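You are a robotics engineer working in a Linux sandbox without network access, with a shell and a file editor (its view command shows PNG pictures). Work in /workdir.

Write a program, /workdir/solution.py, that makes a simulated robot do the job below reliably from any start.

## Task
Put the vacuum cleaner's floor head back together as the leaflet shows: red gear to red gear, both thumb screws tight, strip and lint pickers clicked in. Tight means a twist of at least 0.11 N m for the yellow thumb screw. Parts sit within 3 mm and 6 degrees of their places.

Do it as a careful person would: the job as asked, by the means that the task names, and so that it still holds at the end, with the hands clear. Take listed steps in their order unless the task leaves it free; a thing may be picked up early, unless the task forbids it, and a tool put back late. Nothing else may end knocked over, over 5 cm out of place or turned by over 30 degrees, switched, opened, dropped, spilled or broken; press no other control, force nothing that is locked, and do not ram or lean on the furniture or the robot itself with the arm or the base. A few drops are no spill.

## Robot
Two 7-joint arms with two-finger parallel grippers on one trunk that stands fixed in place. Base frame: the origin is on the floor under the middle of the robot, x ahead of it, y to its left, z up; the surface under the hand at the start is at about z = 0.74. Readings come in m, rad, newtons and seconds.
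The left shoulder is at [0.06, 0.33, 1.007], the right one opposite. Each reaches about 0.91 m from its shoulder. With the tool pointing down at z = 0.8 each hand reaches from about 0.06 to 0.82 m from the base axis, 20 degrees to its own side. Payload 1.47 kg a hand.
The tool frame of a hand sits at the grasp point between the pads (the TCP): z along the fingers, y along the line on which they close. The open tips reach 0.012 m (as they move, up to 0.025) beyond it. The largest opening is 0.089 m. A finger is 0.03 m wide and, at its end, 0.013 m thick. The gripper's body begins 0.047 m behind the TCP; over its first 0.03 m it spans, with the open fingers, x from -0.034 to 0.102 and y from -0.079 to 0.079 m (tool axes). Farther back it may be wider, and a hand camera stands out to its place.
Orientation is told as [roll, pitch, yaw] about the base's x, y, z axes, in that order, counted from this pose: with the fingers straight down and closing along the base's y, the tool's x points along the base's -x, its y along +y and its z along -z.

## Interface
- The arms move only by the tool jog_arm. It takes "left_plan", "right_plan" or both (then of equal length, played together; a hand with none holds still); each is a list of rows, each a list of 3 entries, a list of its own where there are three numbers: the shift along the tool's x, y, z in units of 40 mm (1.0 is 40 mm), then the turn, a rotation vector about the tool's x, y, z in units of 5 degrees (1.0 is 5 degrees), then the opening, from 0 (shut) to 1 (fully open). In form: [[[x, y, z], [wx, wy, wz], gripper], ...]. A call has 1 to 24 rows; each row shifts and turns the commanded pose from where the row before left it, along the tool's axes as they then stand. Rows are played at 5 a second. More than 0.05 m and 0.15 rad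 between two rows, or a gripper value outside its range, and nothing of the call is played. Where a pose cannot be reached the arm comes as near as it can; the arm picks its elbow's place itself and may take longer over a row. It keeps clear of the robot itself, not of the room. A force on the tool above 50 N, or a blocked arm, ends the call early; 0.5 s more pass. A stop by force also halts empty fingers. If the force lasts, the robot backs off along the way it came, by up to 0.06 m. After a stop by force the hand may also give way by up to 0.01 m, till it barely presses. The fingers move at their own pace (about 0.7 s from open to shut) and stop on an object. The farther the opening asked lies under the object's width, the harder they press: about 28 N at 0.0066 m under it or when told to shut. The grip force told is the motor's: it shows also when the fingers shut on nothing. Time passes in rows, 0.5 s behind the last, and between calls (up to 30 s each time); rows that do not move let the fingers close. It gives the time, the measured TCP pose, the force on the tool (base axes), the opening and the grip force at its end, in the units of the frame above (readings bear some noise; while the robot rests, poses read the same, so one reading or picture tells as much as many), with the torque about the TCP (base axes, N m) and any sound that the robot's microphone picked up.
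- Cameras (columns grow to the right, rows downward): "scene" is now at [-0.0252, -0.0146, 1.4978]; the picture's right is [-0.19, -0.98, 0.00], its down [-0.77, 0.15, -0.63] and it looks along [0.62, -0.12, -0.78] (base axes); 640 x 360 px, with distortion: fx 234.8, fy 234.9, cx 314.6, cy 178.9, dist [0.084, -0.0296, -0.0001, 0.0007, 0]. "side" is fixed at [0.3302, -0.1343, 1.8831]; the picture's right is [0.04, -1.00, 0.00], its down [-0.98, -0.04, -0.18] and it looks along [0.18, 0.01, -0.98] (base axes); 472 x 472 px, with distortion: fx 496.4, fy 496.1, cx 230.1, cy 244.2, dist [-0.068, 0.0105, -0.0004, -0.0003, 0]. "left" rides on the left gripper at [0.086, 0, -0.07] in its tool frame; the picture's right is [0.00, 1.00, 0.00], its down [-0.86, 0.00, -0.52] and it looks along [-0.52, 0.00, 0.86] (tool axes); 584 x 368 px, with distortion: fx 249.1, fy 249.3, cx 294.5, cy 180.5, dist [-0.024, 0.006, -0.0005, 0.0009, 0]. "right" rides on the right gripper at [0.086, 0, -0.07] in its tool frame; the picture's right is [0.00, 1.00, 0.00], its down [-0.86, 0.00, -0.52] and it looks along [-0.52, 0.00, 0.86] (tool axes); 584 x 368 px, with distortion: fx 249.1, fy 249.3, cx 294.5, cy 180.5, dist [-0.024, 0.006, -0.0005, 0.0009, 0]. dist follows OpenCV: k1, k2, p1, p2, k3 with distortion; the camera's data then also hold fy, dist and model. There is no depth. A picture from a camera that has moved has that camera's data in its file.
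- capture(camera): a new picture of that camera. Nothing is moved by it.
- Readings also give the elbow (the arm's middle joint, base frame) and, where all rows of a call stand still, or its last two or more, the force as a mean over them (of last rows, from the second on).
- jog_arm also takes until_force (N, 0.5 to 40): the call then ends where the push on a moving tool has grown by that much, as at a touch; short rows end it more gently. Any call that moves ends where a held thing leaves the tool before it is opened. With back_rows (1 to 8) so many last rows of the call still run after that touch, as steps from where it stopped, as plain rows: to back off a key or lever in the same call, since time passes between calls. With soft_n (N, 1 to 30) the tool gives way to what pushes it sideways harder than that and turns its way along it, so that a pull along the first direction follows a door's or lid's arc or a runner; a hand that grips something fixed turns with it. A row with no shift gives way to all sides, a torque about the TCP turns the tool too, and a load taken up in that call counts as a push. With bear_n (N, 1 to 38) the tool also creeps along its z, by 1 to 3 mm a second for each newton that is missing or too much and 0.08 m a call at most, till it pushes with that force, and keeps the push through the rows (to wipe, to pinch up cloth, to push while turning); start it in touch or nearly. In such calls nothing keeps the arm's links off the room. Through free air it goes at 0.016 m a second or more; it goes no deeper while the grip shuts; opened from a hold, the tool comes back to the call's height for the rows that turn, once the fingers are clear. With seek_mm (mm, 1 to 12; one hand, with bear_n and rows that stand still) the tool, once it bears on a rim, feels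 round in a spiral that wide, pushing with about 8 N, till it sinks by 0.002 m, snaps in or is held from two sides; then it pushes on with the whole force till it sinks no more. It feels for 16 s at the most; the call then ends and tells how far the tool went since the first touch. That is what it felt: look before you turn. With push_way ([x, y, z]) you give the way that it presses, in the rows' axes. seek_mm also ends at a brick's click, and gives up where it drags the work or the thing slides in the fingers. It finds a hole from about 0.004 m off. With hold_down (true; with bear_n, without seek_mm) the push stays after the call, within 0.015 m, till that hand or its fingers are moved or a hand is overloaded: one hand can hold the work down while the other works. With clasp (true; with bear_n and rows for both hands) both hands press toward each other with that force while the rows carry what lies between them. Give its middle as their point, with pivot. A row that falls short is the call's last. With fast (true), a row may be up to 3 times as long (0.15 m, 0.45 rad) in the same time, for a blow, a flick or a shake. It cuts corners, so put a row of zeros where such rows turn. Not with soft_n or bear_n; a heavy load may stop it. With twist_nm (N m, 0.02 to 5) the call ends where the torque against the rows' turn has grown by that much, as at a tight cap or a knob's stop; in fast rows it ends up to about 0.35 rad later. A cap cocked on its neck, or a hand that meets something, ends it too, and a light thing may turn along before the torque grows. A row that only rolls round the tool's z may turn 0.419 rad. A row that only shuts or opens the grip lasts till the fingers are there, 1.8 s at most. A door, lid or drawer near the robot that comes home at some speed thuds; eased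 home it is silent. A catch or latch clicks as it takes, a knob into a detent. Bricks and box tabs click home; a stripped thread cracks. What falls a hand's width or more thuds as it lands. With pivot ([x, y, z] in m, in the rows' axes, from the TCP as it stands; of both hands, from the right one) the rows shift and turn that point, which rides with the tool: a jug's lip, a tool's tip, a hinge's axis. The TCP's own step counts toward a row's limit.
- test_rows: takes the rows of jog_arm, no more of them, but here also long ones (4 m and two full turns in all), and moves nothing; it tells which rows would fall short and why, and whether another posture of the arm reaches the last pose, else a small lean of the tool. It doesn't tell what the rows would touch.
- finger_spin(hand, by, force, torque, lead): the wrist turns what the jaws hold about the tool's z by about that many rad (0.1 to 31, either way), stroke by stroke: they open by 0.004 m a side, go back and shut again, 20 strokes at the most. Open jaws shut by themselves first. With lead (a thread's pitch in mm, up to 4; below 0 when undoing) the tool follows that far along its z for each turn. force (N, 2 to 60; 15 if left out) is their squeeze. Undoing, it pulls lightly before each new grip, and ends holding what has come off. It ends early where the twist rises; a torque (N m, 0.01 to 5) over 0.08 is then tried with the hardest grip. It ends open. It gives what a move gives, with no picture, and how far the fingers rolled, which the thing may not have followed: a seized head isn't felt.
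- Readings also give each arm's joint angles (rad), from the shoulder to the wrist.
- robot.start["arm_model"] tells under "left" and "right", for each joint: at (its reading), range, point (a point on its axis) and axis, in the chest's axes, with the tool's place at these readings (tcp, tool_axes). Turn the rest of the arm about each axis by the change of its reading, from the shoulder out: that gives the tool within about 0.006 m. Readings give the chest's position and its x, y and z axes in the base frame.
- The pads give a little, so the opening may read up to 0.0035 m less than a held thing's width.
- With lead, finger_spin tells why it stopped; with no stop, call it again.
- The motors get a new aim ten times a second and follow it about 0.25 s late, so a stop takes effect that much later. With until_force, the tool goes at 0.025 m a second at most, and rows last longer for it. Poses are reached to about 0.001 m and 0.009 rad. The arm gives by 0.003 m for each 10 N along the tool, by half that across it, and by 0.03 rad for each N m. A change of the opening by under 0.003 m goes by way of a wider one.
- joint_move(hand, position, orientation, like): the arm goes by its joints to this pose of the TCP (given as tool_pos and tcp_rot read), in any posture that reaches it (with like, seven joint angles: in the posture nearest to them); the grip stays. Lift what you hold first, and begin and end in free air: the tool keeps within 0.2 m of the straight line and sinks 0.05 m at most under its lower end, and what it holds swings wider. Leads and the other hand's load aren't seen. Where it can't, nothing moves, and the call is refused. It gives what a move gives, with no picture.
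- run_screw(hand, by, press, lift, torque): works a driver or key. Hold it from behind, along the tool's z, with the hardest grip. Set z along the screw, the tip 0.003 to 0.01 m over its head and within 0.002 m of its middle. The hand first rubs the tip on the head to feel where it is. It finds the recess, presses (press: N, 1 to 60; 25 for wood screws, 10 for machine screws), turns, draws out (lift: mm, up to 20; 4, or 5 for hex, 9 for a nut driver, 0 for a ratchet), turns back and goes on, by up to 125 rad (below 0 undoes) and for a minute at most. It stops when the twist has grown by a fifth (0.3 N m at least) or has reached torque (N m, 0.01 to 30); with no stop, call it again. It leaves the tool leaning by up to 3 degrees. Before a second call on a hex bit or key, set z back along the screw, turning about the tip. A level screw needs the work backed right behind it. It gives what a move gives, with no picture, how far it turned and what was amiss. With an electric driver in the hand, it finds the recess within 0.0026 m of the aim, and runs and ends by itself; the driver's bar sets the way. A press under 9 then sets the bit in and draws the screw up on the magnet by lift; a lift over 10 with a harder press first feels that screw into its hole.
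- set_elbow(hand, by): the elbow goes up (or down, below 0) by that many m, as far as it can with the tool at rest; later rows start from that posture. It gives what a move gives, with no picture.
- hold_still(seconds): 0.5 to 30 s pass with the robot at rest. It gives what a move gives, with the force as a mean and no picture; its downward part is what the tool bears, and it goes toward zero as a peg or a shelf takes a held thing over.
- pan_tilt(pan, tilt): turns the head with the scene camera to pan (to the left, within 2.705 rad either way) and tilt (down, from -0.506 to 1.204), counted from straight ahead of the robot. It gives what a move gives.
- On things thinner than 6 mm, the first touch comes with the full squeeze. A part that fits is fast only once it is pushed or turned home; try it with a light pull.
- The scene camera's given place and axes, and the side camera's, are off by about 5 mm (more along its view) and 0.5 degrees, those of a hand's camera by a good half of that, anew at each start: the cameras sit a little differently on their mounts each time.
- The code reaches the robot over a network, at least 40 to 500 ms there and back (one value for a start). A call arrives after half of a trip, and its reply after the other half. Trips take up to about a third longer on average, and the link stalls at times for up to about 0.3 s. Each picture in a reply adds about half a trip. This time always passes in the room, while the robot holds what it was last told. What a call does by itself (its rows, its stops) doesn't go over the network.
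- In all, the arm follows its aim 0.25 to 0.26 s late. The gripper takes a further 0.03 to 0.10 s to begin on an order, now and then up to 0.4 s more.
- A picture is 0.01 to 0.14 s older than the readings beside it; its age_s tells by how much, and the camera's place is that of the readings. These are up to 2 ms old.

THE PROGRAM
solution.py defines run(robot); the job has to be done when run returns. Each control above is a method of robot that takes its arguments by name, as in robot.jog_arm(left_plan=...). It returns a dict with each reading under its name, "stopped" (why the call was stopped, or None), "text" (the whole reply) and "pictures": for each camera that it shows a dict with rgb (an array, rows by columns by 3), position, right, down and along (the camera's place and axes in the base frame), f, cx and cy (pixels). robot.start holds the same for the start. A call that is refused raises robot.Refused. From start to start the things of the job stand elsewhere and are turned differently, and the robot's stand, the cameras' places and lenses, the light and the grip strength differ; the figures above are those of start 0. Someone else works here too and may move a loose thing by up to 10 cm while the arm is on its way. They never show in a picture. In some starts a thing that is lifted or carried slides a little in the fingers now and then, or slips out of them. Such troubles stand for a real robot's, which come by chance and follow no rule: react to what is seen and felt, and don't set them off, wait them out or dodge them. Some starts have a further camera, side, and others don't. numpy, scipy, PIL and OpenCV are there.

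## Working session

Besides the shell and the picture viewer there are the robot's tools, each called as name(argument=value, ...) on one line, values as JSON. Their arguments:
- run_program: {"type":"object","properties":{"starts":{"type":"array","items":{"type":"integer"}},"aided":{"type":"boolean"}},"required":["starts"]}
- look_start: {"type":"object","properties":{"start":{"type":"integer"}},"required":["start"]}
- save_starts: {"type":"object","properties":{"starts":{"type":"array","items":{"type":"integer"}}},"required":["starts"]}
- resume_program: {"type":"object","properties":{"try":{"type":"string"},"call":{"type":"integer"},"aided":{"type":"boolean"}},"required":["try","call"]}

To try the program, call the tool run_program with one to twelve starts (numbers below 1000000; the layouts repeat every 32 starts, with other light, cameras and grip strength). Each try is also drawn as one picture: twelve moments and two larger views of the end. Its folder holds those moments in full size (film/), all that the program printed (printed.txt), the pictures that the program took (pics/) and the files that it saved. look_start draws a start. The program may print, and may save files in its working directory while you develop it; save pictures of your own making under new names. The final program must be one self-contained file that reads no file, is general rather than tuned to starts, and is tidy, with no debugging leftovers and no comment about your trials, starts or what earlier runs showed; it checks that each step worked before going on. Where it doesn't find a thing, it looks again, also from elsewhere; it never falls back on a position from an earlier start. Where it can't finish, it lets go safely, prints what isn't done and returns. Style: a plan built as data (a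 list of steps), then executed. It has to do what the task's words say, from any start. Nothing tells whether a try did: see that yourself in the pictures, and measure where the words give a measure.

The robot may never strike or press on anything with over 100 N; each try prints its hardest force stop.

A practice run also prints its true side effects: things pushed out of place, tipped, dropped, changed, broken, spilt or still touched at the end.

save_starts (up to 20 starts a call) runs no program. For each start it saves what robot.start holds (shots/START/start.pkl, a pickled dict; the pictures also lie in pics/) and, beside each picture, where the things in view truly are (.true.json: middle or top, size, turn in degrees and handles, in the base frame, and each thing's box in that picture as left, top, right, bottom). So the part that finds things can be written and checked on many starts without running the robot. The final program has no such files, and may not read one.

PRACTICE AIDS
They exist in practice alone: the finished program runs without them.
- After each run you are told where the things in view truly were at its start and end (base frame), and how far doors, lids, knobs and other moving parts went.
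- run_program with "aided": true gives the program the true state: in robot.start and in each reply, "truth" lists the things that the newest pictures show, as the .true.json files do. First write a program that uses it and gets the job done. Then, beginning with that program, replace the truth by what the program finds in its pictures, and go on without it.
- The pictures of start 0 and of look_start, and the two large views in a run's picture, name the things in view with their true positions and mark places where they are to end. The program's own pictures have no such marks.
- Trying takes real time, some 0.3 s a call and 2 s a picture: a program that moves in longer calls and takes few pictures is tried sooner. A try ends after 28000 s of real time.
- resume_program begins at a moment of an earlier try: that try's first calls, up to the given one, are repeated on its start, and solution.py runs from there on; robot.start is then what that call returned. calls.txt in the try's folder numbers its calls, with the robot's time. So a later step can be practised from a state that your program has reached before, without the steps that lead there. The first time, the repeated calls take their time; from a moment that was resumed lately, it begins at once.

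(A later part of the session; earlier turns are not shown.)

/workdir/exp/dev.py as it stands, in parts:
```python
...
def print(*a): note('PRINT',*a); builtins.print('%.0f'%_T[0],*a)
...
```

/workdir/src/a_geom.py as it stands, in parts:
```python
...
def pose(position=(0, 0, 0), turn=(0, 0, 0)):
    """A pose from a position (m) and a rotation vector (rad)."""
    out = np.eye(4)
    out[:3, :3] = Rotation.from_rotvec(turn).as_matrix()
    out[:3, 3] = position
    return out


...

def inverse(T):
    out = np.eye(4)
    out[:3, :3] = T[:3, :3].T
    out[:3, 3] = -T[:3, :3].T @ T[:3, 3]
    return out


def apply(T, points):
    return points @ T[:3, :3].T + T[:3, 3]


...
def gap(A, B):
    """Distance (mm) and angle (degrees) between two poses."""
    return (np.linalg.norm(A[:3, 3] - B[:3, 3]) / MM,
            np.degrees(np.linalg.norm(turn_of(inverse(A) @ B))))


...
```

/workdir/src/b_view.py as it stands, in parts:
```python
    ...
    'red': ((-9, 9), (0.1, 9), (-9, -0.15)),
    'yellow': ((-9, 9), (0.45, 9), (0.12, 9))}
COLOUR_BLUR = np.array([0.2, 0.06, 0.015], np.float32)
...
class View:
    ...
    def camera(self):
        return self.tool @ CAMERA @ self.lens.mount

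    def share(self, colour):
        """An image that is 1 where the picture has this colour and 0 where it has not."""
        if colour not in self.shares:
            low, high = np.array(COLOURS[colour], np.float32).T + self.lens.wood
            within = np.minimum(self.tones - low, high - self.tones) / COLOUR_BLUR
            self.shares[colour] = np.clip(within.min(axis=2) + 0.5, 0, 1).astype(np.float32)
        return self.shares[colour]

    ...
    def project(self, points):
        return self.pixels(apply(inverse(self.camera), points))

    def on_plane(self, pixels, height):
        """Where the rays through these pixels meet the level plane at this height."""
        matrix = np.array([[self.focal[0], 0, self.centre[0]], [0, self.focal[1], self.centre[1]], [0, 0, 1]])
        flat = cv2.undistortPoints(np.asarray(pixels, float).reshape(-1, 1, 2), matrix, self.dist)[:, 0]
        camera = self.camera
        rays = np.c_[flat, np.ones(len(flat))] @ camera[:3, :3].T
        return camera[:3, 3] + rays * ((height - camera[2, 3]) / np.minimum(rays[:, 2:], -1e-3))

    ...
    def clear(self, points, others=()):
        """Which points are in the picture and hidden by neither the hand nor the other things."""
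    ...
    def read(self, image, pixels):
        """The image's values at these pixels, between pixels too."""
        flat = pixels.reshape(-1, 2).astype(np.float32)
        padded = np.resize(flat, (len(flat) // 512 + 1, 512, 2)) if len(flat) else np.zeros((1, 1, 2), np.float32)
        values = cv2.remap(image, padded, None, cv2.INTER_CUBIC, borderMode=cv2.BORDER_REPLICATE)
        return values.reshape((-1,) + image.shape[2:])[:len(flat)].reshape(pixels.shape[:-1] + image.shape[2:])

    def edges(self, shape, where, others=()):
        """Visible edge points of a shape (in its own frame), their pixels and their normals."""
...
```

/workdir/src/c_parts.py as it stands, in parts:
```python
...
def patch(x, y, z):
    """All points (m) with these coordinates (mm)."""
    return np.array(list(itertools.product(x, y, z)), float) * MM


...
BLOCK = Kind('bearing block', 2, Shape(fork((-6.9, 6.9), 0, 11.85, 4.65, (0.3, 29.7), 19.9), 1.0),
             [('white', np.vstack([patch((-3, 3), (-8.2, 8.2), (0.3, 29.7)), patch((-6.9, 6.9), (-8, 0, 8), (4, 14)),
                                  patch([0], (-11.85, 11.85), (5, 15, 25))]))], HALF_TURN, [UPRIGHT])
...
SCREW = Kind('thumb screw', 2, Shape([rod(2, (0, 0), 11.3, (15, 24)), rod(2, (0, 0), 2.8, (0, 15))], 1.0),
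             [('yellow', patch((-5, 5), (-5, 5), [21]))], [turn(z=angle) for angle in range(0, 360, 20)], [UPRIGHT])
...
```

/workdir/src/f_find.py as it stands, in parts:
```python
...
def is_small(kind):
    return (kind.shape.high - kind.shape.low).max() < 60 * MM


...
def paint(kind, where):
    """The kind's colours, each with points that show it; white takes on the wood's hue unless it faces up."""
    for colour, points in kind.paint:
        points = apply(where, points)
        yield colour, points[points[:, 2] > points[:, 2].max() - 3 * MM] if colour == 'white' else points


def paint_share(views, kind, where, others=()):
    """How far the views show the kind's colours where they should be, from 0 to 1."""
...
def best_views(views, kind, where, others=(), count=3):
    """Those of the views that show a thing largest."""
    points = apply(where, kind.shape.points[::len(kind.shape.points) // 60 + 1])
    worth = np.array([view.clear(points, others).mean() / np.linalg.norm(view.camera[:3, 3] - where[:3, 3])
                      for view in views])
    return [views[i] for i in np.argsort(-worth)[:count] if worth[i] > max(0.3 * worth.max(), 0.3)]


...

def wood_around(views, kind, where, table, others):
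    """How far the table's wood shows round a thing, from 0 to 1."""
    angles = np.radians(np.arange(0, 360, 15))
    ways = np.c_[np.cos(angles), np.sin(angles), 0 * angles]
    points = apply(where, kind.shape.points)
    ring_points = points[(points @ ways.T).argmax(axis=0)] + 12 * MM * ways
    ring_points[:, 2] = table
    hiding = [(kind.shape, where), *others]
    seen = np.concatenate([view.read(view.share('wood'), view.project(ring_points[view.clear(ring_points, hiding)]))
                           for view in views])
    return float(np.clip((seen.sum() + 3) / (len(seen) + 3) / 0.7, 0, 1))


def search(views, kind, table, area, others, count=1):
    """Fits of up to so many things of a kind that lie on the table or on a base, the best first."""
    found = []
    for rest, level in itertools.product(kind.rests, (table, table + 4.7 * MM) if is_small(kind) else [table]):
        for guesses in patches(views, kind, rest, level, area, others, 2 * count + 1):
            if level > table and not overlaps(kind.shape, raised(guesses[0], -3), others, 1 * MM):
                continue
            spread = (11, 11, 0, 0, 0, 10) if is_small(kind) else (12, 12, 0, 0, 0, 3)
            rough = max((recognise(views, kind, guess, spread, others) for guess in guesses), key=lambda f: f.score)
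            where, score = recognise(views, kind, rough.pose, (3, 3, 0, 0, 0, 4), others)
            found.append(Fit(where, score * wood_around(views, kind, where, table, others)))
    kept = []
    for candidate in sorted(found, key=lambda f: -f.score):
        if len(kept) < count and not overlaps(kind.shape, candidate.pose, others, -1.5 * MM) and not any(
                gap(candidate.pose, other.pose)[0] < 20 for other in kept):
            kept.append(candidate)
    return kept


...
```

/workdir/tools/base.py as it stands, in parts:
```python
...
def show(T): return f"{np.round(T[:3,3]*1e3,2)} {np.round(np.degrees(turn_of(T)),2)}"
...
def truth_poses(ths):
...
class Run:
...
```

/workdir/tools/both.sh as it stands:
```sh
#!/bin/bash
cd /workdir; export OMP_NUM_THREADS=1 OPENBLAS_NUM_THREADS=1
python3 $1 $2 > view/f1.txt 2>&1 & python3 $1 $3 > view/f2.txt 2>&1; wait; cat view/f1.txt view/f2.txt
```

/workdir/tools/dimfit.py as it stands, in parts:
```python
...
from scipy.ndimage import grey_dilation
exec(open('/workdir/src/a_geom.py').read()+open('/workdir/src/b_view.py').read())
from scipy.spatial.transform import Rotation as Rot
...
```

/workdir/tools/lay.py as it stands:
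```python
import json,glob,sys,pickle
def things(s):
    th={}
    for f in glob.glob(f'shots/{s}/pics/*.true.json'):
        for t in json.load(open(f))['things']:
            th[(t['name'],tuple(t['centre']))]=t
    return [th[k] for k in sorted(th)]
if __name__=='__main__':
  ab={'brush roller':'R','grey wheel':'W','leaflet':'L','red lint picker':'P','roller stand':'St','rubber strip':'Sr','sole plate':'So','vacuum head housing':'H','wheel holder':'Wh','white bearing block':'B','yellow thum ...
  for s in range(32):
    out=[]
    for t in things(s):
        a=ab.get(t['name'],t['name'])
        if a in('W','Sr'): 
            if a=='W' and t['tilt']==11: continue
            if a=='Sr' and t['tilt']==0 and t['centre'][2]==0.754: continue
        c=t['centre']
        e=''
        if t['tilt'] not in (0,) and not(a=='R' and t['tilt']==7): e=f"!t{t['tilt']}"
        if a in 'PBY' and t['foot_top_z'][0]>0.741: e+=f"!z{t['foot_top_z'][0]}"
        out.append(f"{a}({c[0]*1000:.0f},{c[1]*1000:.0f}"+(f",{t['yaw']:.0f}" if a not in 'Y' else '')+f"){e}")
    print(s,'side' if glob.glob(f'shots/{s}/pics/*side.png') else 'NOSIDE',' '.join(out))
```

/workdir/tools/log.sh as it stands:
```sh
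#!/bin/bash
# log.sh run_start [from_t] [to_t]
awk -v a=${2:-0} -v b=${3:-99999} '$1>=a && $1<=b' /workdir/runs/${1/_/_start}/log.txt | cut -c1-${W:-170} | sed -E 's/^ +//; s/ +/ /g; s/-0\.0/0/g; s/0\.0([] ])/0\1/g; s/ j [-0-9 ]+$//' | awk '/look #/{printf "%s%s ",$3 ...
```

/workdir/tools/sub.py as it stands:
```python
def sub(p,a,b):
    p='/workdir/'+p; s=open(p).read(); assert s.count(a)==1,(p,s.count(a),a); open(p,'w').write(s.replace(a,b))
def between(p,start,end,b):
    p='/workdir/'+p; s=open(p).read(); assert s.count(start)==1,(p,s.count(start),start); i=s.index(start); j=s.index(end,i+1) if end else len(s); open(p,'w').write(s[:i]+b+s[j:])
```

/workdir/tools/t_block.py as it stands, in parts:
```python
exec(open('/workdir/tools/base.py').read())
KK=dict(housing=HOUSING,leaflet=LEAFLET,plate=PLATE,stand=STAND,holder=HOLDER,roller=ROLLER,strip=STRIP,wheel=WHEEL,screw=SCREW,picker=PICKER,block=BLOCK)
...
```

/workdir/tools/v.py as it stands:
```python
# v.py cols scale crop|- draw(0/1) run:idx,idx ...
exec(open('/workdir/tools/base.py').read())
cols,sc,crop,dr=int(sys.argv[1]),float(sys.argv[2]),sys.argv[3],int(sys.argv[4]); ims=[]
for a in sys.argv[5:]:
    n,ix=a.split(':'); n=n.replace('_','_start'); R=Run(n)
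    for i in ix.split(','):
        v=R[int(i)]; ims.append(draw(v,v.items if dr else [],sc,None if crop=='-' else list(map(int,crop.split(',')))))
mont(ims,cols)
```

View /workdir/view/a.png

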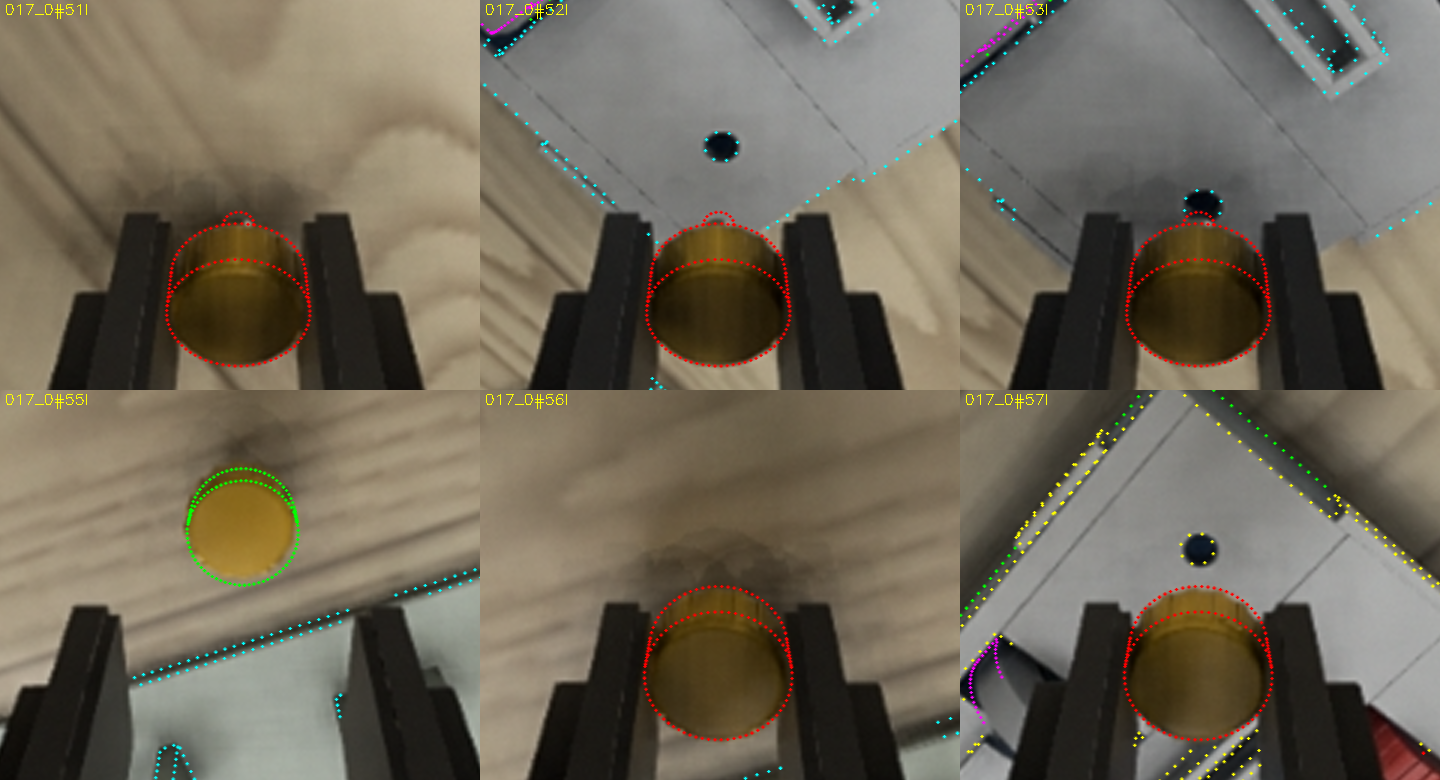

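```bash
cd /workdir && grep -h mount runs/017_start?/log.txt; tools/log.sh 017_3 520 660 | grep -v spot; python3 tools/v.py 2 1.3 - 1 017_2:57,58 017_3:55,56
```

```text
  76.9 mount right [1.6 2.0 1.9][0.1 -0.2 0.2] H [513.4 -123.6 739.6][0.0 0.0 -84.9] 0.75
 127.9 mount left [0.2 3.0 1.3][0.1 -0.0 -0.2] H [513.3 -123.7 739.0][0.0 0.0 -84.8] 0.74
  48.3 mount right [-1.6 3.7 -0.1][-0.3 0.1 -0.1] H [527.4 -151.1 739.4][0.0 0.0 -87.2] 0.74
  95.1 mount left [0.4 0.2 -3.2][0.1 0.2 -0.4] H [527.4 -150.9 739.9][0.0 0.0 -87.2] 0.72
  43.0 mount right [-0.3 1.3 2.2][0.1 -0.1 0.4] H [487.9 -200.3 739.8][0.0 0.0 -89.7] 0.73
  81.5 mount left [0.5 -0.6 -2.1][0.2 0.3 0.1] H [488.0 -200.3 739.7][0.0 0.0 -89.3] 0.76
  43.4 mount right [-0.5 1.0 0.5][0.1 0.0 -0.0] H [504.7 -181.1 739.1][0.0 0.0 -82.0] 0.71
  81.8 mount left [-3.2 0.4 -0.4][0.1 0.2 -0.5] H [504.7 -181.1 739.6][0.0 0.0 -81.6] 0.70
542.7 spun [0 0.1 -1.8][-0.6 0 177.2] F [0.2 -0.2 0.2] w 32.3 ['fingers rolled: 12.601', 'strokes: 5'] 
#56r 544.9 housing [-0.3 0.4 0][0 0 -0.1] 0.62
544.9 SEATED thumb screw [0.2 -0.2 -1.2][0.3 0.2 0] 0.32
597.6 spun [-1.0 -0.3 -1.5][-0.4 0.5 -2.2] F [0 0.1 0] w 32.1 ['fingers rolled: 12.601', 'strokes: 6'] 
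#57r 599.8 housing [-0.8 0.4 0][0 0 -0.4] 0.62
599.8 SEATED thumb screw [0.1 -0.2 -3.4][0.3 0.1 0] 0.34
653.4 spun [-1.9 -0.8 -0.7][-1.1 0 -2.6] F [0 -0.5 0.1] w 32.3 ['fingers rolled: 12.601', 'strokes: 6'] 
#58r 655.6 housing [-1.8 -0.2 0][0 0 -0.4] 0.60
655.6 SEATED thumb screw [0.2 0 -5.6][0 0.1 0] 0.29
657.6 PRINT a thumb screw is not in its hole
```

View /workdir/view/a.png

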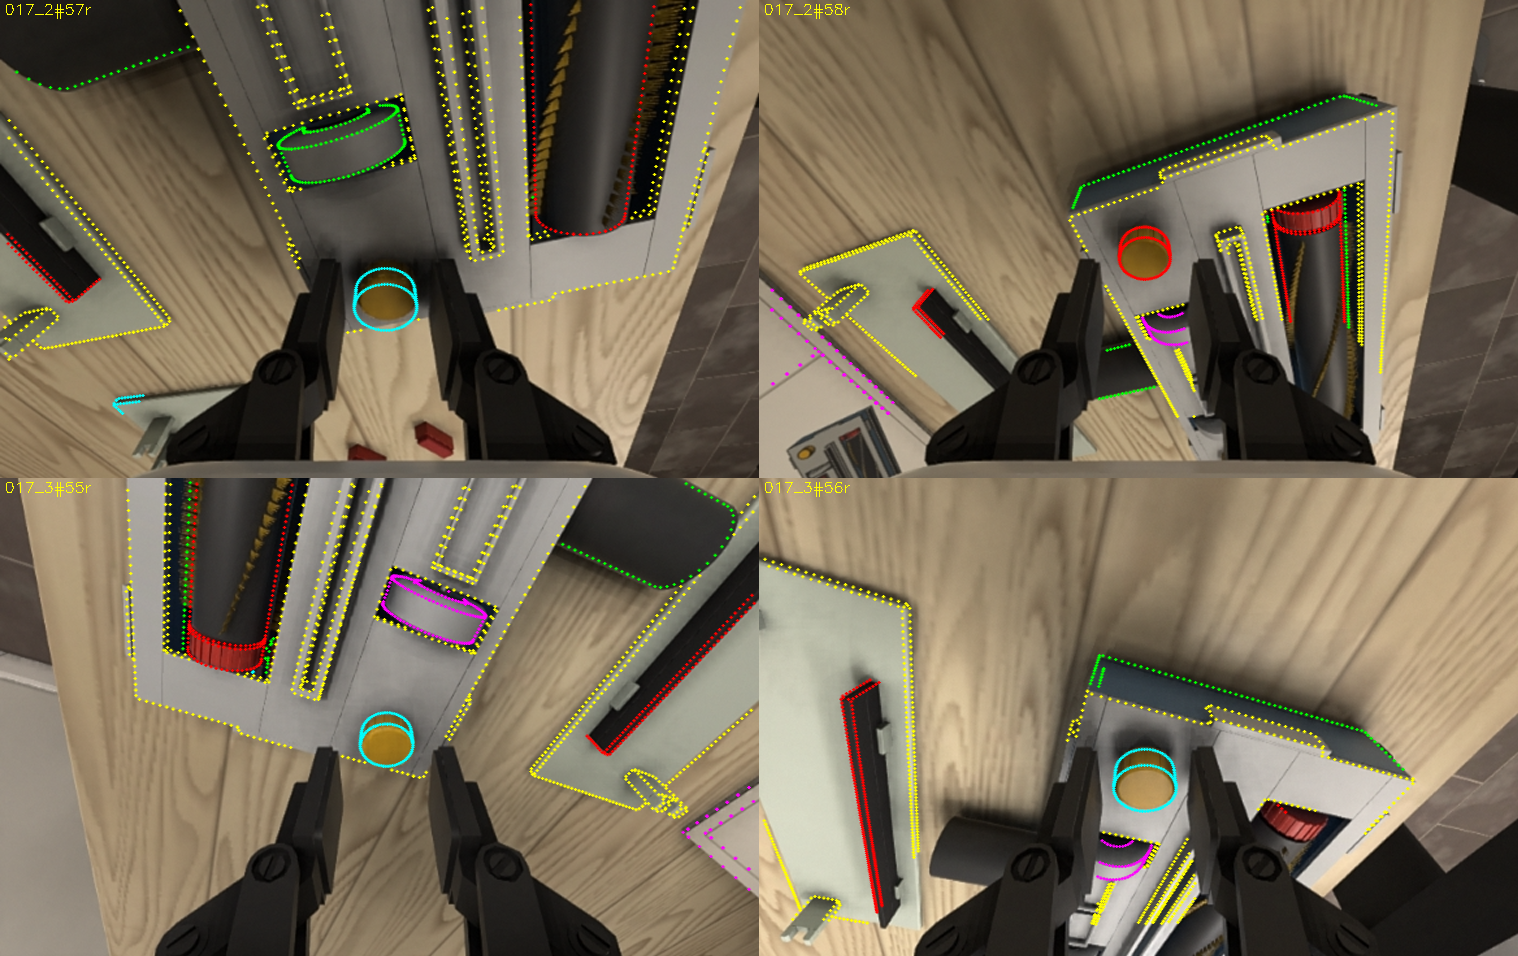

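```bash
cd /workdir && cat > /tmp/y.py <<'E'
exec(open('/workdir/tools/base.py').read())
for n in ('017_start2','017_start3','017_start0'):
    R=Run(n); z=None
    for i in range(6,len(R.L)):
        h=[p for k,p,s in R.L[i]['things'] if k=='housing'][0]
        if z is None or abs(h[2,3]-z)>2e-4: z=h[2,3]; print(n,i,show(h))
    for i in range(46,min(len(R.L),60)):
        v=R[i]
        for t in v.things:
            if t.kind is SCREW and t.seat is not None:
                p=apply(t.pose,patch((-5,5),(-5,5),[19])); p=p[v.clear(p)]
                if len(p): print(i,(v.read(v.tones,v.project(p))-v.lens.wood).mean(0).round(2),v.rgb[tuple(v.project(p)[0][::-1].astype(int))],v.lens.wood.round(2))
E
python3 /tmp/y.py
```

```text
017_start2 6 [ 527.42 -151.08  739.39] [  0.    0.  -87.2]
017_start2 12 [ 527.36 -150.87  739.85] [  0.     0.   -87.23]
017_start2 57 [ 524.91 -151.4   740.08] [  0.     0.   -87.71]
017_start2 58 [ 524.33 -151.1   740.54] [  0.     0.   -87.73]
017_start2 59 [ 522.9  -152.15  741.86] [  0.    0.  -87.7]
46 [-0.54  0.95  0.34] [123  92  25] [-0.03  0.35  0.06]
51 [-0.27  1.08  0.4 ] [177 134  40] [0.02 0.37 0.05]
52 [-0.51  1.04  0.37] [161 120  35] [0.02 0.37 0.05]
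53 [-0.65  0.76  0.25] [114  87  42] [0.02 0.37 0.05]
54 [-0.53  0.6   0.19] [114  88  40] [0.02 0.37 0.05]
55 [-0.51  0.63  0.19] [118  89  39] [0.02 0.37 0.05]
56 [-0.64  0.76  0.26] [111  83  31] [0.02 0.37 0.05]
57 [-0.68  0.74  0.24] [91 68 26] [0.02 0.37 0.05]
58 [-0.64  0.91  0.31] [101  73  19] [0.02 0.37 0.05]
017_start3 6 [ 487.92 -200.26  739.81] [  0.     0.   -89.67]
49 [-0.38  0.92  0.32] [188 144  57] [-0.04  0.33  0.05]
54 [-0.35  0.85  0.28] [118  92  32] [-0.07  0.28  0.06]
55 [-0.35  1.1   0.4 ] [149 112  29] [-0.04  0.33  0.05]
56 [-0.37  0.58  0.19] [186 151  95] [-0.04  0.33  0.05]
57 [-0.27  0.47  0.14] [164 132  80] [-0.04  0.33  0.05]
58 [-0.24  0.41  0.12] [160 129  76] [-0.04  0.33  0.05]
017_start0 6 [ 513.41 -123.56  739.59] [  0.     0.   -84.92]
017_start0 12 [ 513.29 -123.75  739.02] [  0.     0.   -84.76]
54 [-0.59  0.81  0.27] [163 129  43] [-0.02  0.26  0.05]
```

```bash
cd /workdir && tools/log.sh 017_5 81 | grep -E 'block|PRINT' | head -5; tools/log.sh 017_2 95 480 | grep -vE 'spot|carry|shut|memo' | cut -c1-140; python3 tools/v.py 3 0.9 - 0 017_5:0,1,2,6,7,8
```

```text
81.8 spot bearing block [463.1 196.6 740][0 0 166.6] 0.48
81.8 spot bearing block [771.5 162.7 740][0 0 157.0] 0.42
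#12r 118.4 spot bearing block [505.2 -199.2 744.7][0 0 3.1] 0.00
#13r 125.2 spot bearing block [399.6 -306.7 740][0 0 -0.2] 0.17
#14l 137.0 spot bearing block [462.2 198.0 740][0 0 164.9] 0.37
#11l 95.1 mount left [0.4 0.2 -3.2][0.1 0.2 -0.4] H [527.4 -150.9 739.9][0 0 -87.2] 0.72
95.1 ===== bearing blocks into their sockets
95.1 TAKE bearing block right cost 1.4 lean 0 [493.0 18.7 740][0 0 70.7]
#12r 135.2 confirm bearing block [0.3 -0.1 0][0 0 0.3] 0.66
#14r 153.1 follow [0.1 -0.1 -0.3][-0.1 0.3 0] score 0.73 px 0.13
153.1 housing [-0.2 0.2 0][0 0 0] 0.76
#15r 157.5 follow [0.5 -0.1 -0.7][-0.1 0.3 -0.1] score 0.71 px 0.22
157.5 housing [0 -0.5 0][0 0 0.1] 0.74
163.2 hover [0.3 0.7 15.6][0.3 0.1 0.2] F [-0.5 -0.3 -0.3] w 24.0 
165.1 touch [0.2 -0.2 5.4][0.3 0 0.2] F [0.5 0.1 -0.3] w 24.0 
#16r 170.3 housing [0.1 0 0][0 0 -0.1] 0.77
170.3 SEATED bearing block [0.2 0.2 -0.2][-0.3 0.1 -0.2] 0.80
170.3 TAKE bearing block left cost 2.4 lean 0 [760.5 264.6 740][0 0 99.4]
#17l 187.2 confirm bearing block [1.3 0.2 0][0 0 -0.2] 0.55
#19l 207.0 follow [-0.1 -0.1 -0.1][0.1 3.4 -0.1] score 0.58 px 0.67
207.0 housing [0.4 0.7 0][0 0 0.1] 0.72
#20l 211.4 follow [-0.3 0 0][0 1.0 0] score 0.57 px 0.16
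211.4 housing [0.2 -0.3 0][0 0 -0.1] 0.70
217.2 hover [-0.3 0.5 16.8][0 0 -0.1] F [0.5 -0.2 0.3] w 24.1 
220.2 touch [0 0.3 -0.6][0 0 -0.1] F [-0.6 0.1 0.8] w 24.1 STOP
#21l 225.4 housing [0 -0.1 0][0 0 0.1] 0.72
225.4 SEATED bearing block [0.4 -0.2 0.3][0.2 0.1 0.2] 0.83
225.4 ===== roller into the blocks, red gear to red gear
225.4 TAKE brush roller right cost 2.0 lean 10 [770.4 -146.2 770][0 0 -88.6]
#22r 242.5 confirm brush roller [-0.3 -0.1 0][0 0 0] 0.68
#24r 260.5 follow [0.2 0 -1.0][0 0.8 0] score 0.58 px 0.93
260.5 housing [-0.9 0.3 0][0 0 -0.1] 0.78
#25r 264.9 follow [-0.2 0 0.9][0 -0.3 -0.2] score 0.53 px 0.69
264.9 housing [0 -0.1 0][0 0 -0.1] 0.71
270.8 hover [-0.3 -0.9 15.5][-0.2 -0.1 0.2] F [-0.4 -0.9 -0.6] w 29.9 
273.5 touch [-0.4 1.6 1.1][-0.3 -0.1 0.2] F [-0.4 -0.2 0.5] w 29.9 STOP
#26r 278.4 housing [-3.0 -0.4 0][0 0 -0.3] 0.71
278.4 SEATED brush roller [0.3 0.7 1.4][0.1 0 0.2] 0.65
278.4 ===== wheels into their forks
278.4 TAKE wheel left cost 1.7 lean 10 [758.2 162.0 768.0][0 0 -90.3]
#27l 294.1 confirm wheel [0.5 -0.5 0][0 0 -0.1] 0.37
#29l 312.7 follow [1.0 -0.3 -1.9][0 0.6 0.1] score 0.51 px 0.74
312.7 housing [0.1 -0.5 0][0 0 0] 0.76
#30l 316.9 follow [0.5 -0.2 -0.9][0 0.4 -0.1] score 0.59 px 0.46
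316.9 housing [-0.2 -0.2 0][0 0 -0.1] 0.74
319.3 hover [-0.2 0.1 20.1][0 -0.3 -0.1] F [-0.2 -0.5 -0.9] w 15.5 
322.1 touch [0.1 -0.5 0][0 -0.4 0] F [-0.6 0.3 2.6] w 15.5 
#31l 327.1 housing [0.2 0.2 0][0 0 0.1] 0.76
327.1 SEATED wheel [0.2 -0.3 0.3][0 0 0.1] 0.55
327.1 TAKE wheel left cost 3.8 lean 10 [757.1 91.9 768.0][0 0 -90.4]
#32l 332.7 confirm wheel [1.1 0.3 0][0 0 -1.4] 0.41
#34l 351.2 follow [0.7 0.1 -1.1][-0.1 0.4 0] score 0.53 px 0.27
351.2 housing [0.1 -0.1 0][0 0 0] 0.77
#35l 355.4 follow [0.4 0 -0.7][0 0.2 0] score 0.53 px 0.18
355.4 housing [-0.3 0 0][0 0 0] 0.76
361.2 hover [0.2 0 19.4][-0.1 -0.2 0] F [-0.1 0.5 -0.5] w 15.5 
363.9 touch [-0.3 0.6 1.5][-0.1 -0.3 0] F [2.7 0.2 0.1] w 15.5 
#36l 368.8 housing [-0.8 0.1 0][0 0 -0.3] 0.76
368.8 SEATED wheel [0.2 0.6 0.5][-0.3 0 0.1] 0.54
368.8 ===== sole plate onto the housing
368.8 TAKE sole plate right cost 0.8 lean 0 [584.2 -517.7 740][0 0 58.4]
#37r 386.5 confirm sole plate [-0.4 -0.3 0][0 0 0.1] 0.72
#39r 405.2 follow [0 -0.2 0][-0.1 0 -0.1] score 0.71 px 0.34
405.2 housing [0.4 0.2 0][0 0 0.2] 0.86
#40r 409.1 follow [0.1 -0.2 0][-0.1 -0.1 -0.1] score 0.70 px 0.35
409.1 housing [0.1 0.1 0][0 0 0] 0.41
415.0 hover [0.6 0.6 19.4][0 -0.1 0.3] F [0.8 1.1 -0.6] w 11.7 
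417.6 touch [0.3 -0.2 0.1][0.1 0 -0.1] F [-2.0 -0.5 1.1] w 12.3 
#41r 422.6 housing [0.2 -0.4 0][0 0 -0.1] 0.73
422.6 SEATED sole plate [0 0 0.2][-0.1 0 0] 0.72
422.6 ===== thumb screws in and tight
422.6 TAKE thumb screw left cost 0 lean 0 [528.6 283.9 740][0 0 0]
#42l 433.9 confirm thumb screw [0.6 0.2 0][0 0 0] 0.81
#44l 452.1 follow [-1.9 0 2.3][0 -4.2 0] score 0.70 px 0.72
452.1 housing [0.3 0.5 0][0 0 0.1] 0.66
#45l 456.2 follow [-1.5 0.1 1.6][-0.1 -2.2 0] score 0.76 px 0.46
456.2 housing [0 0 0][0 0 -0.1] 0.65
461.9 hover [0.4 -1.1 15.0][0.2 0.1 0.1] F [-0.2 0.8 -0.3] w 21.7 
464.2 touch [0.4 -0.3 4.8][0.2 0.1 0.3] F [0.4 -0.5 -0.6] w 21.7 STOP
466.2 bear [1.6 -1.1 0.8][0 0 0.2] F [-2.2 1.3 7.5] w 21.7 
#46l 471.6 housing [1.0 -0.4 0][0 0 -0.4] 0.67
471.6 SEATED thumb screw [0.2 0.1 -0.1][-0.1 0.1 0] 0.88
471.6 TAKE thumb screw right cost 2.1 lean 0 [610.8 112.0 740][0 0 0]
```

View /workdir/view/a.png

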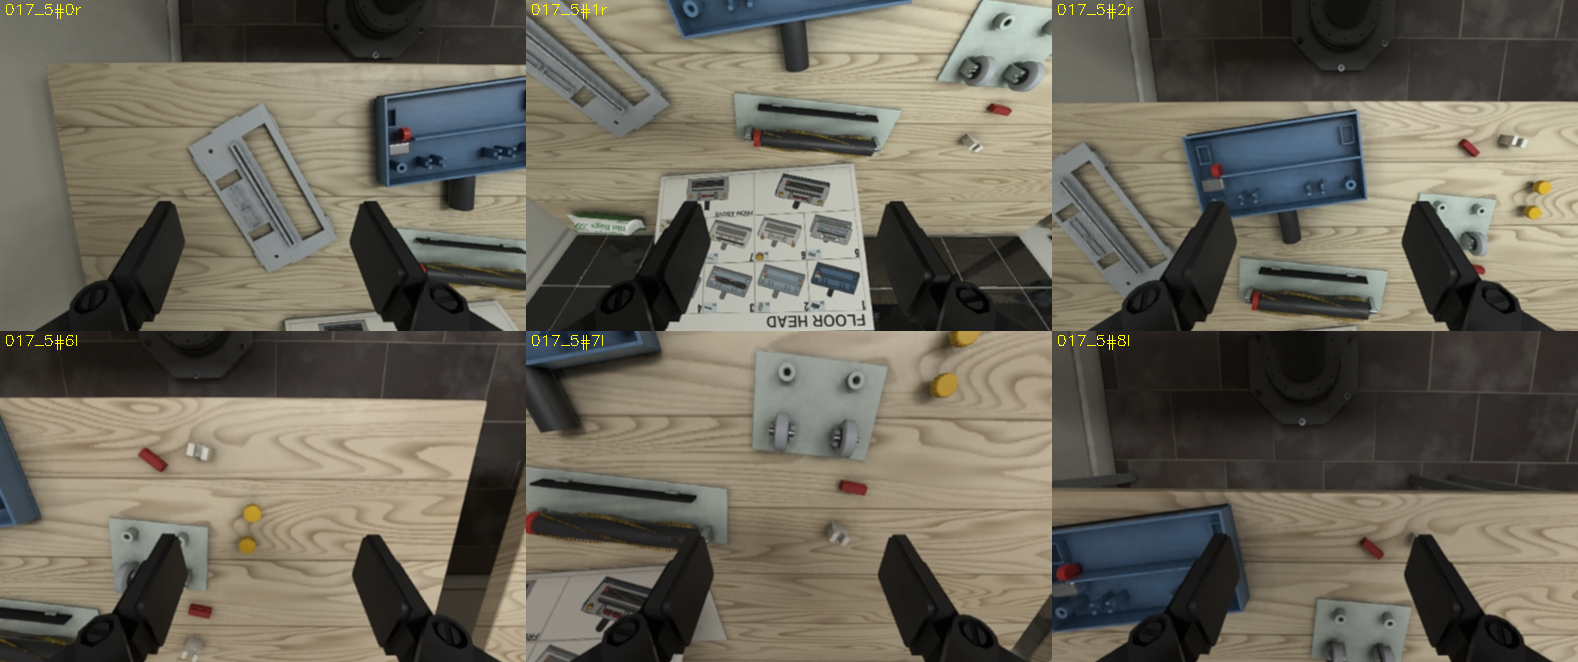

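```bash
cd /workdir && python3 - <<'E'
exec(open('/workdir/tools/sub.py').read())
between('src/a_geom.py','def inverse(T):','def apply','''def inverse(T):
    return np.linalg.inv(T)


''')
sub('src/b_view.py',"'yellow': ((-9, 9), (0.45, 9), (0.12, 9))","'yellow': ((-9, 9), (0.3, 9), (0.08, 9))")
E
cat > tools/t_block2.py <<'E'
exec(open('/workdir/tools/base.py').read())
rows=[]
for a in sys.argv[1:]:
    R=Run(a.replace('_','_start')); s=int(a.split('_')[1]); T=truth_poses(_lay.things(s%32))
    i0=next(i for i,d in enumerate(R.L) if len(d['things'])>8); known=[t.body for t in R[i0].things if t.kind is not BLOCK]
    last=next((i for i,d in enumerate(R.L) if d['load']),len(R.L))
    for i in range(min(last,24)):
        v=R[i]; c=v.on_plane([v.centre],.74)[0]; d=np.linalg.norm(c-v.camera[:3,3])
        if abs(c[0]-.55)>.5: continue
        for f in search([v],BLOCK,.74,(c,(.8*d,.8*d)),known,3):
            e=min(gap(t,f.pose)[0] for t in T['block'])
            if f.score<.12 and e>6: continue
            ps=paint_share([v],BLOCK,f.pose,known); w=wood_around([v],BLOCK,f.pose,.74,known)
            n=len(v.edges(BLOCK.shape,f.pose,known)[0])/len(BLOCK.shape.edges(apply(inverse(f.pose),v.camera[:3,3]))[0])
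            print('TRUE ' if e<6 else 'false',v.name,'%.2f edge %.2f paint %.2f wood %.2f dist %.2f vis %.2f err %.0f'%(f.score,f.score/max(ps*w,1e-6),ps,w,np.linalg.norm(v.camera[:3,3]-f.pose[:3,3]),n,e),np.round(f.pose[:2,3]*1e3),flush=True)
E
tools/both.sh tools/t_block2.py "017_0 017_5 014_3" "017_2 017_3 014_2" > /tmp/o.txt; grep TRUE /tmp/o.txt | sort -k3 -n | head -32; grep -c TRUE /tmp/o.txt; grep false /tmp/o.txt | sort -k3 -n -r | head -22
```

```text
TRUE  017_5#6l 0.47 edge 0.47 paint 1.00 wood 1.00 dist 0.30 vis 1.00 err 0 [463. 199.]
TRUE  017_5#7l 0.52 edge 0.52 paint 1.00 wood 1.00 dist 0.33 vis 1.00 err 1 [770. 163.]
TRUE  017_0#6l 0.54 edge 0.54 paint 1.00 wood 1.00 dist 0.30 vis 1.00 err 1 [542. 271.]
TRUE  017_2#7l 0.56 edge 0.56 paint 1.00 wood 1.00 dist 0.36 vis 0.88 err 1 [761. 265.]
TRUE  014_2#14l 0.57 edge 0.57 paint 1.00 wood 1.00 dist 0.23 vis 1.00 err 1 [494.  19.]
TRUE  017_3#2r 0.57 edge 0.57 paint 1.00 wood 1.00 dist 0.48 vis 1.00 err 2 [705.  -8.]
TRUE  014_3#1r 0.58 edge 0.58 paint 1.00 wood 1.00 dist 0.42 vis 1.00 err 1 [706.  -8.]
TRUE  017_0#12l 0.58 edge 0.58 paint 1.00 wood 1.00 dist 0.18 vis 1.00 err 0 [543. 271.]
TRUE  017_2#9l 0.58 edge 0.58 paint 1.00 wood 1.00 dist 0.25 vis 0.92 err 1 [493.  18.]
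TRUE  017_5#14l 0.58 edge 0.58 paint 1.00 wood 1.00 dist 0.25 vis 1.00 err 1 [462. 198.]
TRUE  014_2#9l 0.59 edge 0.59 paint 1.00 wood 1.00 dist 0.25 vis 0.94 err 1 [492.  18.]
TRUE  017_5#1r 0.59 edge 0.59 paint 1.00 wood 1.00 dist 0.54 vis 1.00 err 2 [771. 161.]
TRUE  014_2#23l 0.60 edge 0.60 paint 1.00 wood 1.00 dist 0.24 vis 1.00 err 1 [761. 265.]
TRUE  014_2#7l 0.60 edge 0.60 paint 1.00 wood 1.00 dist 0.36 vis 0.87 err 2 [760. 266.]
TRUE  014_3#7l 0.61 edge 0.61 paint 1.00 wood 1.00 dist 0.32 vis 1.00 err 1 [707.  -6.]
TRUE  017_5#18l 0.61 edge 0.61 paint 1.00 wood 1.00 dist 0.29 vis 1.00 err 1 [463. 198.]
TRUE  014_2#3r 0.62 edge 0.62 paint 1.00 wood 1.00 dist 0.24 vis 0.92 err 1 [494.  19.]
TRUE  017_2#3r 0.62 edge 0.62 paint 1.00 wood 1.00 dist 0.24 vis 0.96 err 1 [493.  18.]
TRUE  014_3#12l 0.65 edge 0.65 paint 1.00 wood 1.00 dist 0.18 vis 1.00 err 0 [545. 238.]
TRUE  014_3#2r 0.65 edge 0.65 paint 1.00 wood 1.00 dist 0.48 vis 1.00 err 1 [706.  -7.]
TRUE  017_3#14l 0.65 edge 0.65 paint 1.00 wood 1.00 dist 0.34 vis 0.72 err 3 [705.  -8.]
TRUE  017_3#1r 0.65 edge 0.65 paint 1.00 wood 1.00 dist 0.42 vis 1.00 err 1 [707.  -8.]
TRUE  017_3#7l 0.65 edge 0.65 paint 1.00 wood 1.00 dist 0.31 vis 1.00 err 1 [707.  -6.]
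TRUE  014_3#14l 0.66 edge 0.66 paint 1.00 wood 1.00 dist 0.19 vis 1.00 err 0 [545. 238.]
TRUE  017_2#12r 0.66 edge 0.66 paint 1.00 wood 1.00 dist 0.18 vis 1.00 err 1 [493.  19.]
TRUE  014_2#11l 0.67 edge 0.67 paint 1.00 wood 1.00 dist 0.26 vis 1.00 err 1 [492.  18.]
TRUE  014_3#13l 0.67 edge 0.67 paint 1.00 wood 1.00 dist 0.23 vis 1.00 err 0 [545. 238.]
TRUE  017_2#11l 0.68 edge 0.68 paint 1.00 wood 1.00 dist 0.26 vis 1.00 err 1 [493.  18.]
TRUE  017_3#15l 0.68 edge 0.68 paint 1.00 wood 1.00 dist 0.19 vis 1.00 err 0 [545. 238.]
TRUE  014_2#13r 0.69 edge 0.69 paint 1.00 wood 1.00 dist 0.27 vis 1.00 err 1 [494.  20.]
TRUE  017_0#2r 0.71 edge 0.71 paint 1.00 wood 1.00 dist 0.42 vis 1.00 err 2 [436.  82.]
TRUE  017_3#6l 0.71 edge 0.71 paint 1.00 wood 1.00 dist 0.31 vis 1.00 err 1 [544. 238.]
43
false 017_3#9l 0.79 edge 0.79 paint 1.00 wood 1.00 dist 0.21 vis 0.31 err 463 [ 343. -293.]
false 014_2#18l 0.57 edge 0.57 paint 1.00 wood 1.00 dist 0.32 vis 1.00 err 9 [485.  23.]
false 014_3#9l 0.51 edge 0.51 paint 1.00 wood 1.00 dist 0.21 vis 0.48 err 467 [ 343. -300.]
false 017_0#0r 0.50 edge 0.50 paint 1.00 wood 1.00 dist 0.40 vis 0.82 err 565 [ 636. -446.]
false 017_3#7l 0.49 edge 0.49 paint 1.00 wood 1.00 dist 0.37 vis 0.74 err 154 [844.  63.]
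false 017_0#0r 0.49 edge 0.49 paint 1.00 wood 1.00 dist 0.37 vis 0.89 err 569 [ 502. -482.]
false 014_3#0r 0.48 edge 0.48 paint 1.00 wood 1.00 dist 0.38 vis 0.93 err 588 [ 547. -572.]
false 017_2#5r 0.47 edge 0.47 paint 1.00 wood 1.00 dist 0.27 vis 0.90 err 228 [ 391. -185.]
false 014_3#0r 0.47 edge 0.47 paint 1.00 wood 1.00 dist 0.40 vis 0.92 err 628 [ 572. -620.]
false 017_3#0r 0.46 edge 0.46 paint 1.00 wood 1.00 dist 0.37 vis 0.82 err 580 [ 541. -563.]
false 017_0#0r 0.46 edge 0.46 paint 1.00 wood 1.00 dist 0.39 vis 0.77 err 562 [ 606. -454.]
false 014_2#7l 0.46 edge 0.46 paint 1.00 wood 1.00 dist 0.40 vis 0.47 err 305 [862. -23.]
false 017_5#0r 0.45 edge 0.45 paint 1.00 wood 1.00 dist 0.42 vis 0.83 err 576 [ 653. -401.]
false 017_3#0r 0.45 edge 0.45 paint 1.00 wood 1.00 dist 0.40 vis 0.92 err 634 [ 571. -626.]
false 017_3#4r 0.44 edge 0.49 paint 1.00 wood 0.90 dist 0.28 vis 1.00 err 367 [347. -80.]
false 014_3#4r 0.43 edge 0.52 paint 1.00 wood 0.83 dist 0.27 vis 1.00 err 393 [ 341. -149.]
false 017_5#0r 0.42 edge 0.42 paint 1.00 wood 1.00 dist 0.41 vis 0.89 err 600 [ 625. -419.]
false 017_5#0r 0.42 edge 0.42 paint 1.00 wood 1.00 dist 0.38 vis 0.90 err 660 [ 554. -460.]
false 017_5#2r 0.41 edge 0.41 paint 1.00 wood 1.00 dist 0.45 vis 1.00 err 575 [ 394. -372.]
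false 017_2#7l 0.41 edge 0.41 paint 1.00 wood 1.00 dist 0.39 vis 0.72 err 291 [845. -14.]
false 017_0#10l 0.41 edge 0.41 paint 1.00 wood 1.00 dist 0.26 vis 1.00 err 179 [391. -90.]
false 014_3#11l 0.41 edge 0.44 paint 1.00 wood 0.94 dist 0.31 vis 1.00 err 351 [360. -61.]
```

```bash
cd /workdir && python3 - <<'E'
exec(open('/workdir/tools/sub.py').read())
between('src/f_find.py','def wood_around','def search(','''def stands_out(views, kind, where, table, others):
    """How far a thing shows whole, amid the table's wood and none of its own colour, from 0 to 1."""
    angles = np.radians(np.arange(0, 360, 15))
    ways, points = np.c_[np.cos(angles), np.sin(angles)], apply(where, kind.shape.points)
    wood, own, whole = [np.ones(3)], [np.zeros(3)], 0.0
    for view in best_views(views, kind, where, others):
        pixels = view.project(points)
        around = pixels[(pixels @ ways.T).argmax(axis=0)] + 5 * ways
        ground = view.on_plane(around, table)
        wood.append(view.read(view.share('wood'), around[view.clear(ground, others)]))
        own.append(view.read(view.share(kind.paint[0][0]), around[view.clear(ground)]))
        whole = max(whole, view.clear(points, others).mean())
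    shares = np.concatenate(wood).mean() / 0.5, 1.2 - 1.5 * np.concatenate(own).mean(), whole / 0.7
    return float(np.prod(np.clip(shares if is_small(kind) else shares[:2], 0, 1)))


''')
sub('src/f_find.py',"score * wood_around(","score * stands_out(")
E
sed -i 's/wood_around/stands_out/' tools/t_block2.py
tools/both.sh tools/t_block2.py "017_0 017_5 014_3" "017_2 017_3 014_2" > /tmp/o.txt; grep TRUE /tmp/o.txt | sort -k3 -n | head -8; grep -c TRUE /tmp/o.txt; grep false /tmp/o.txt | sort -k3 -n -r | head -12; tools/both.sh tools/t_find.py "0 1 2 3 4 5" "6 7 8 9 10 11"
```

```text
TRUE  017_5#6l 0.47 edge 0.47 paint 1.00 wood 1.00 dist 0.30 vis 1.00 err 0 [463. 199.]
TRUE  017_5#7l 0.52 edge 0.52 paint 1.00 wood 1.00 dist 0.33 vis 1.00 err 1 [770. 163.]
TRUE  017_3#14l 0.53 edge 0.65 paint 1.00 wood 0.82 dist 0.34 vis 0.72 err 3 [705.  -8.]
TRUE  017_0#6l 0.54 edge 0.54 paint 1.00 wood 1.00 dist 0.30 vis 1.00 err 1 [542. 271.]
TRUE  017_2#7l 0.56 edge 0.56 paint 1.00 wood 1.00 dist 0.36 vis 0.88 err 1 [761. 265.]
TRUE  014_2#14l 0.57 edge 0.57 paint 1.00 wood 1.00 dist 0.23 vis 1.00 err 1 [494.  19.]
TRUE  017_3#2r 0.57 edge 0.57 paint 1.00 wood 1.00 dist 0.48 vis 1.00 err 2 [705.  -8.]
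TRUE  014_3#1r 0.58 edge 0.58 paint 1.00 wood 1.00 dist 0.42 vis 1.00 err 1 [706.  -8.]
43
false 014_2#18l 0.57 edge 0.57 paint 1.00 wood 1.00 dist 0.32 vis 1.00 err 9 [485.  23.]
false 017_0#0r 0.50 edge 0.50 paint 1.00 wood 1.00 dist 0.40 vis 0.82 err 565 [ 636. -446.]
false 017_3#4r 0.49 edge 0.49 paint 1.00 wood 1.00 dist 0.28 vis 1.00 err 367 [347. -80.]
false 017_0#0r 0.48 edge 0.49 paint 1.00 wood 0.99 dist 0.37 vis 0.89 err 569 [ 502. -482.]
false 014_3#0r 0.48 edge 0.48 paint 1.00 wood 1.00 dist 0.38 vis 0.93 err 588 [ 547. -572.]
false 017_2#5r 0.47 edge 0.47 paint 1.00 wood 1.00 dist 0.27 vis 0.90 err 228 [ 391. -185.]
false 014_3#0r 0.47 edge 0.47 paint 1.00 wood 1.00 dist 0.40 vis 0.93 err 636 [ 574. -629.]
false 014_2#21r 0.47 edge 0.51 paint 1.00 wood 0.92 dist 0.29 vis 1.00 err 544 [ 368. -511.]
false 017_3#0r 0.46 edge 0.46 paint 1.00 wood 1.00 dist 0.37 vis 0.82 err 580 [ 541. -563.]
false 017_0#0r 0.46 edge 0.46 paint 1.00 wood 1.00 dist 0.39 vis 0.77 err 562 [ 606. -454.]
false 017_3#0r 0.45 edge 0.45 paint 1.00 wood 1.00 dist 0.40 vis 0.92 err 634 [ 571. -626.]
false 017_5#0r 0.42 edge 0.42 paint 1.00 wood 1.00 dist 0.40 vis 0.92 err 602 [ 623. -420.]
0 housing 0.77 0.31!68,180; leaflet 0.62; plate 0.69 0.38!90,0; stand 0.60 0.34!71,1; holder 0.62 0.00!205,179; roller 0.75; strip 0.63; wheel 0.68 0.63; screw 0.78 0.77; picker 0.69 0.59; block 0.64 0.64 0.31!163,33;
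1 housing 0.75 0.26!60,180; leaflet 0.50; plate 0.69 0.47!70,0; stand 0.56 0.29!74,0; holder 0.55; roller 0.72; strip 0.55; wheel 0.63 0.61; screw 0.83 0.72; picker 0.75 0.00!68,44; block 0.65 0.60 0.25!305,43;
2 housing 0.72 0.15!68,0; leaflet 0.49!6,0[0.003 0.005]; plate 0.69 0.33!93,0; stand 0.61 0.28!344,2; holder 0.58; roller 0.74; strip 0.57; wheel 0.77 0.63; screw 0.76 0.76; picker 0.69 0.62; block 0.72 0.68 0.29!429,1;
3 housing 0.73 0.15!72,0; leaflet 0.62!4,0[0.001 0.003]; plate 0.70 0.41!90,0; stand 0.56 0.30!71,1; holder 0.59; roller 0.78; strip 0.63; wheel 0.69 0.61; screw 0.76 0.73; picker 0.69 0.63; block 0.59 0.58 0.25!355,9;
4 housing 0.72 0.23!81,180; leaflet 0.53!3,1[0.003 0.001]; plate 0.76 0.44!90,0; stand 0.63 0.32!73,0; holder 0.62 0.00!371,173; roller 0.78; strip 0.70; wheel 0.66 0.64; screw 0.73 0.71; picker 0.78 0.77 0.00!210,44; block 0.62 0.62 0.37!930,85;
5 housing 0.74 0.26!68,180; leaflet 0.43!5,0[-0.001  0.005]; plate 0.64 0.35!90,0; stand 0.61 0.37!74,0; holder 0.57 0.00!350,4; roller 0.64; strip 0.53; wheel 0.74 0.55; screw 0.73 0.69; picker 0.52 0.52; block 0.56 0.54 0.32!223,47;
6 housing 0.69 0.18!71,179; leaflet 0.50!4,0[0.002 0.004]; plate 0.72 0.31!90,0; stand 0.57 0.32!135,90; holder 0.53; roller 0.76; strip 0.66; wheel 0.62 0.55; screw 0.69 0.57; picker 0.62 0.58; block 0.67 0.61 0.27!870,31;
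7 housing 0.79 0.17!68,0; leaflet 0.56!4,1[0.002 0.003]; plate 0.71 0.29!90,0; stand 0.74 0.43!80,180; holder 0.63; roller 0.36!10,0 0.05!566,1; strip 0.65; wheel 0.76 0.60; screw 0.83 0.72; picker 0.65 0.56; block 0.69 0.35!876,66 0.34!963,25;
8 housing 0.77 0.17!68,0; leaflet 0.51!5,1[0.    0.005]; plate 0.70 0.36!90,0; stand 0.71 0.39!78,0; holder 0.63; roller 0.65; strip 0.59; wheel 0.67 0.62; screw 0.78 0.72; picker 0.58 0.53; block 0.58 0.58 0.21!803,49;
9 housing 0.76 0.19!68,0; leaflet 0.46!4,0[-0.002  0.004]; plate 0.73 0.27!70,0; stand 0.59 0.36!61,0; holder 0.59; roller 0.78; strip 0.71; wheel 0.64 0.49; screw 0.73 0.70; picker 0.71 0.61; block 0.60 0.52 0.31!954,19;
10 housing 0.76 0.28!71,180; leaflet 0.60!4,1[-0.     0.004]; plate 0.70 0.32!90,0; stand 0.69 0.31!73,0; holder 0.60; roller 0.76; strip 0.63; wheel 0.68 0.63; screw 0.67 0.66; picker 0.66 0.65; block 0.74 0.66 0.23!484,56;
11 housing 0.77 0.18!73,180; leaflet 0.53!4,1[0.001 0.004]; plate 0.76 0.50!91,0; stand 0.55 0.22!329,3; holder 0.54; roller 0.83; strip 0.48!4,0; wheel 0.80 0.67; screw 0.71 0.52; picker 0.69 0.52; block 0.72 0.70 0.29!620,30;
```

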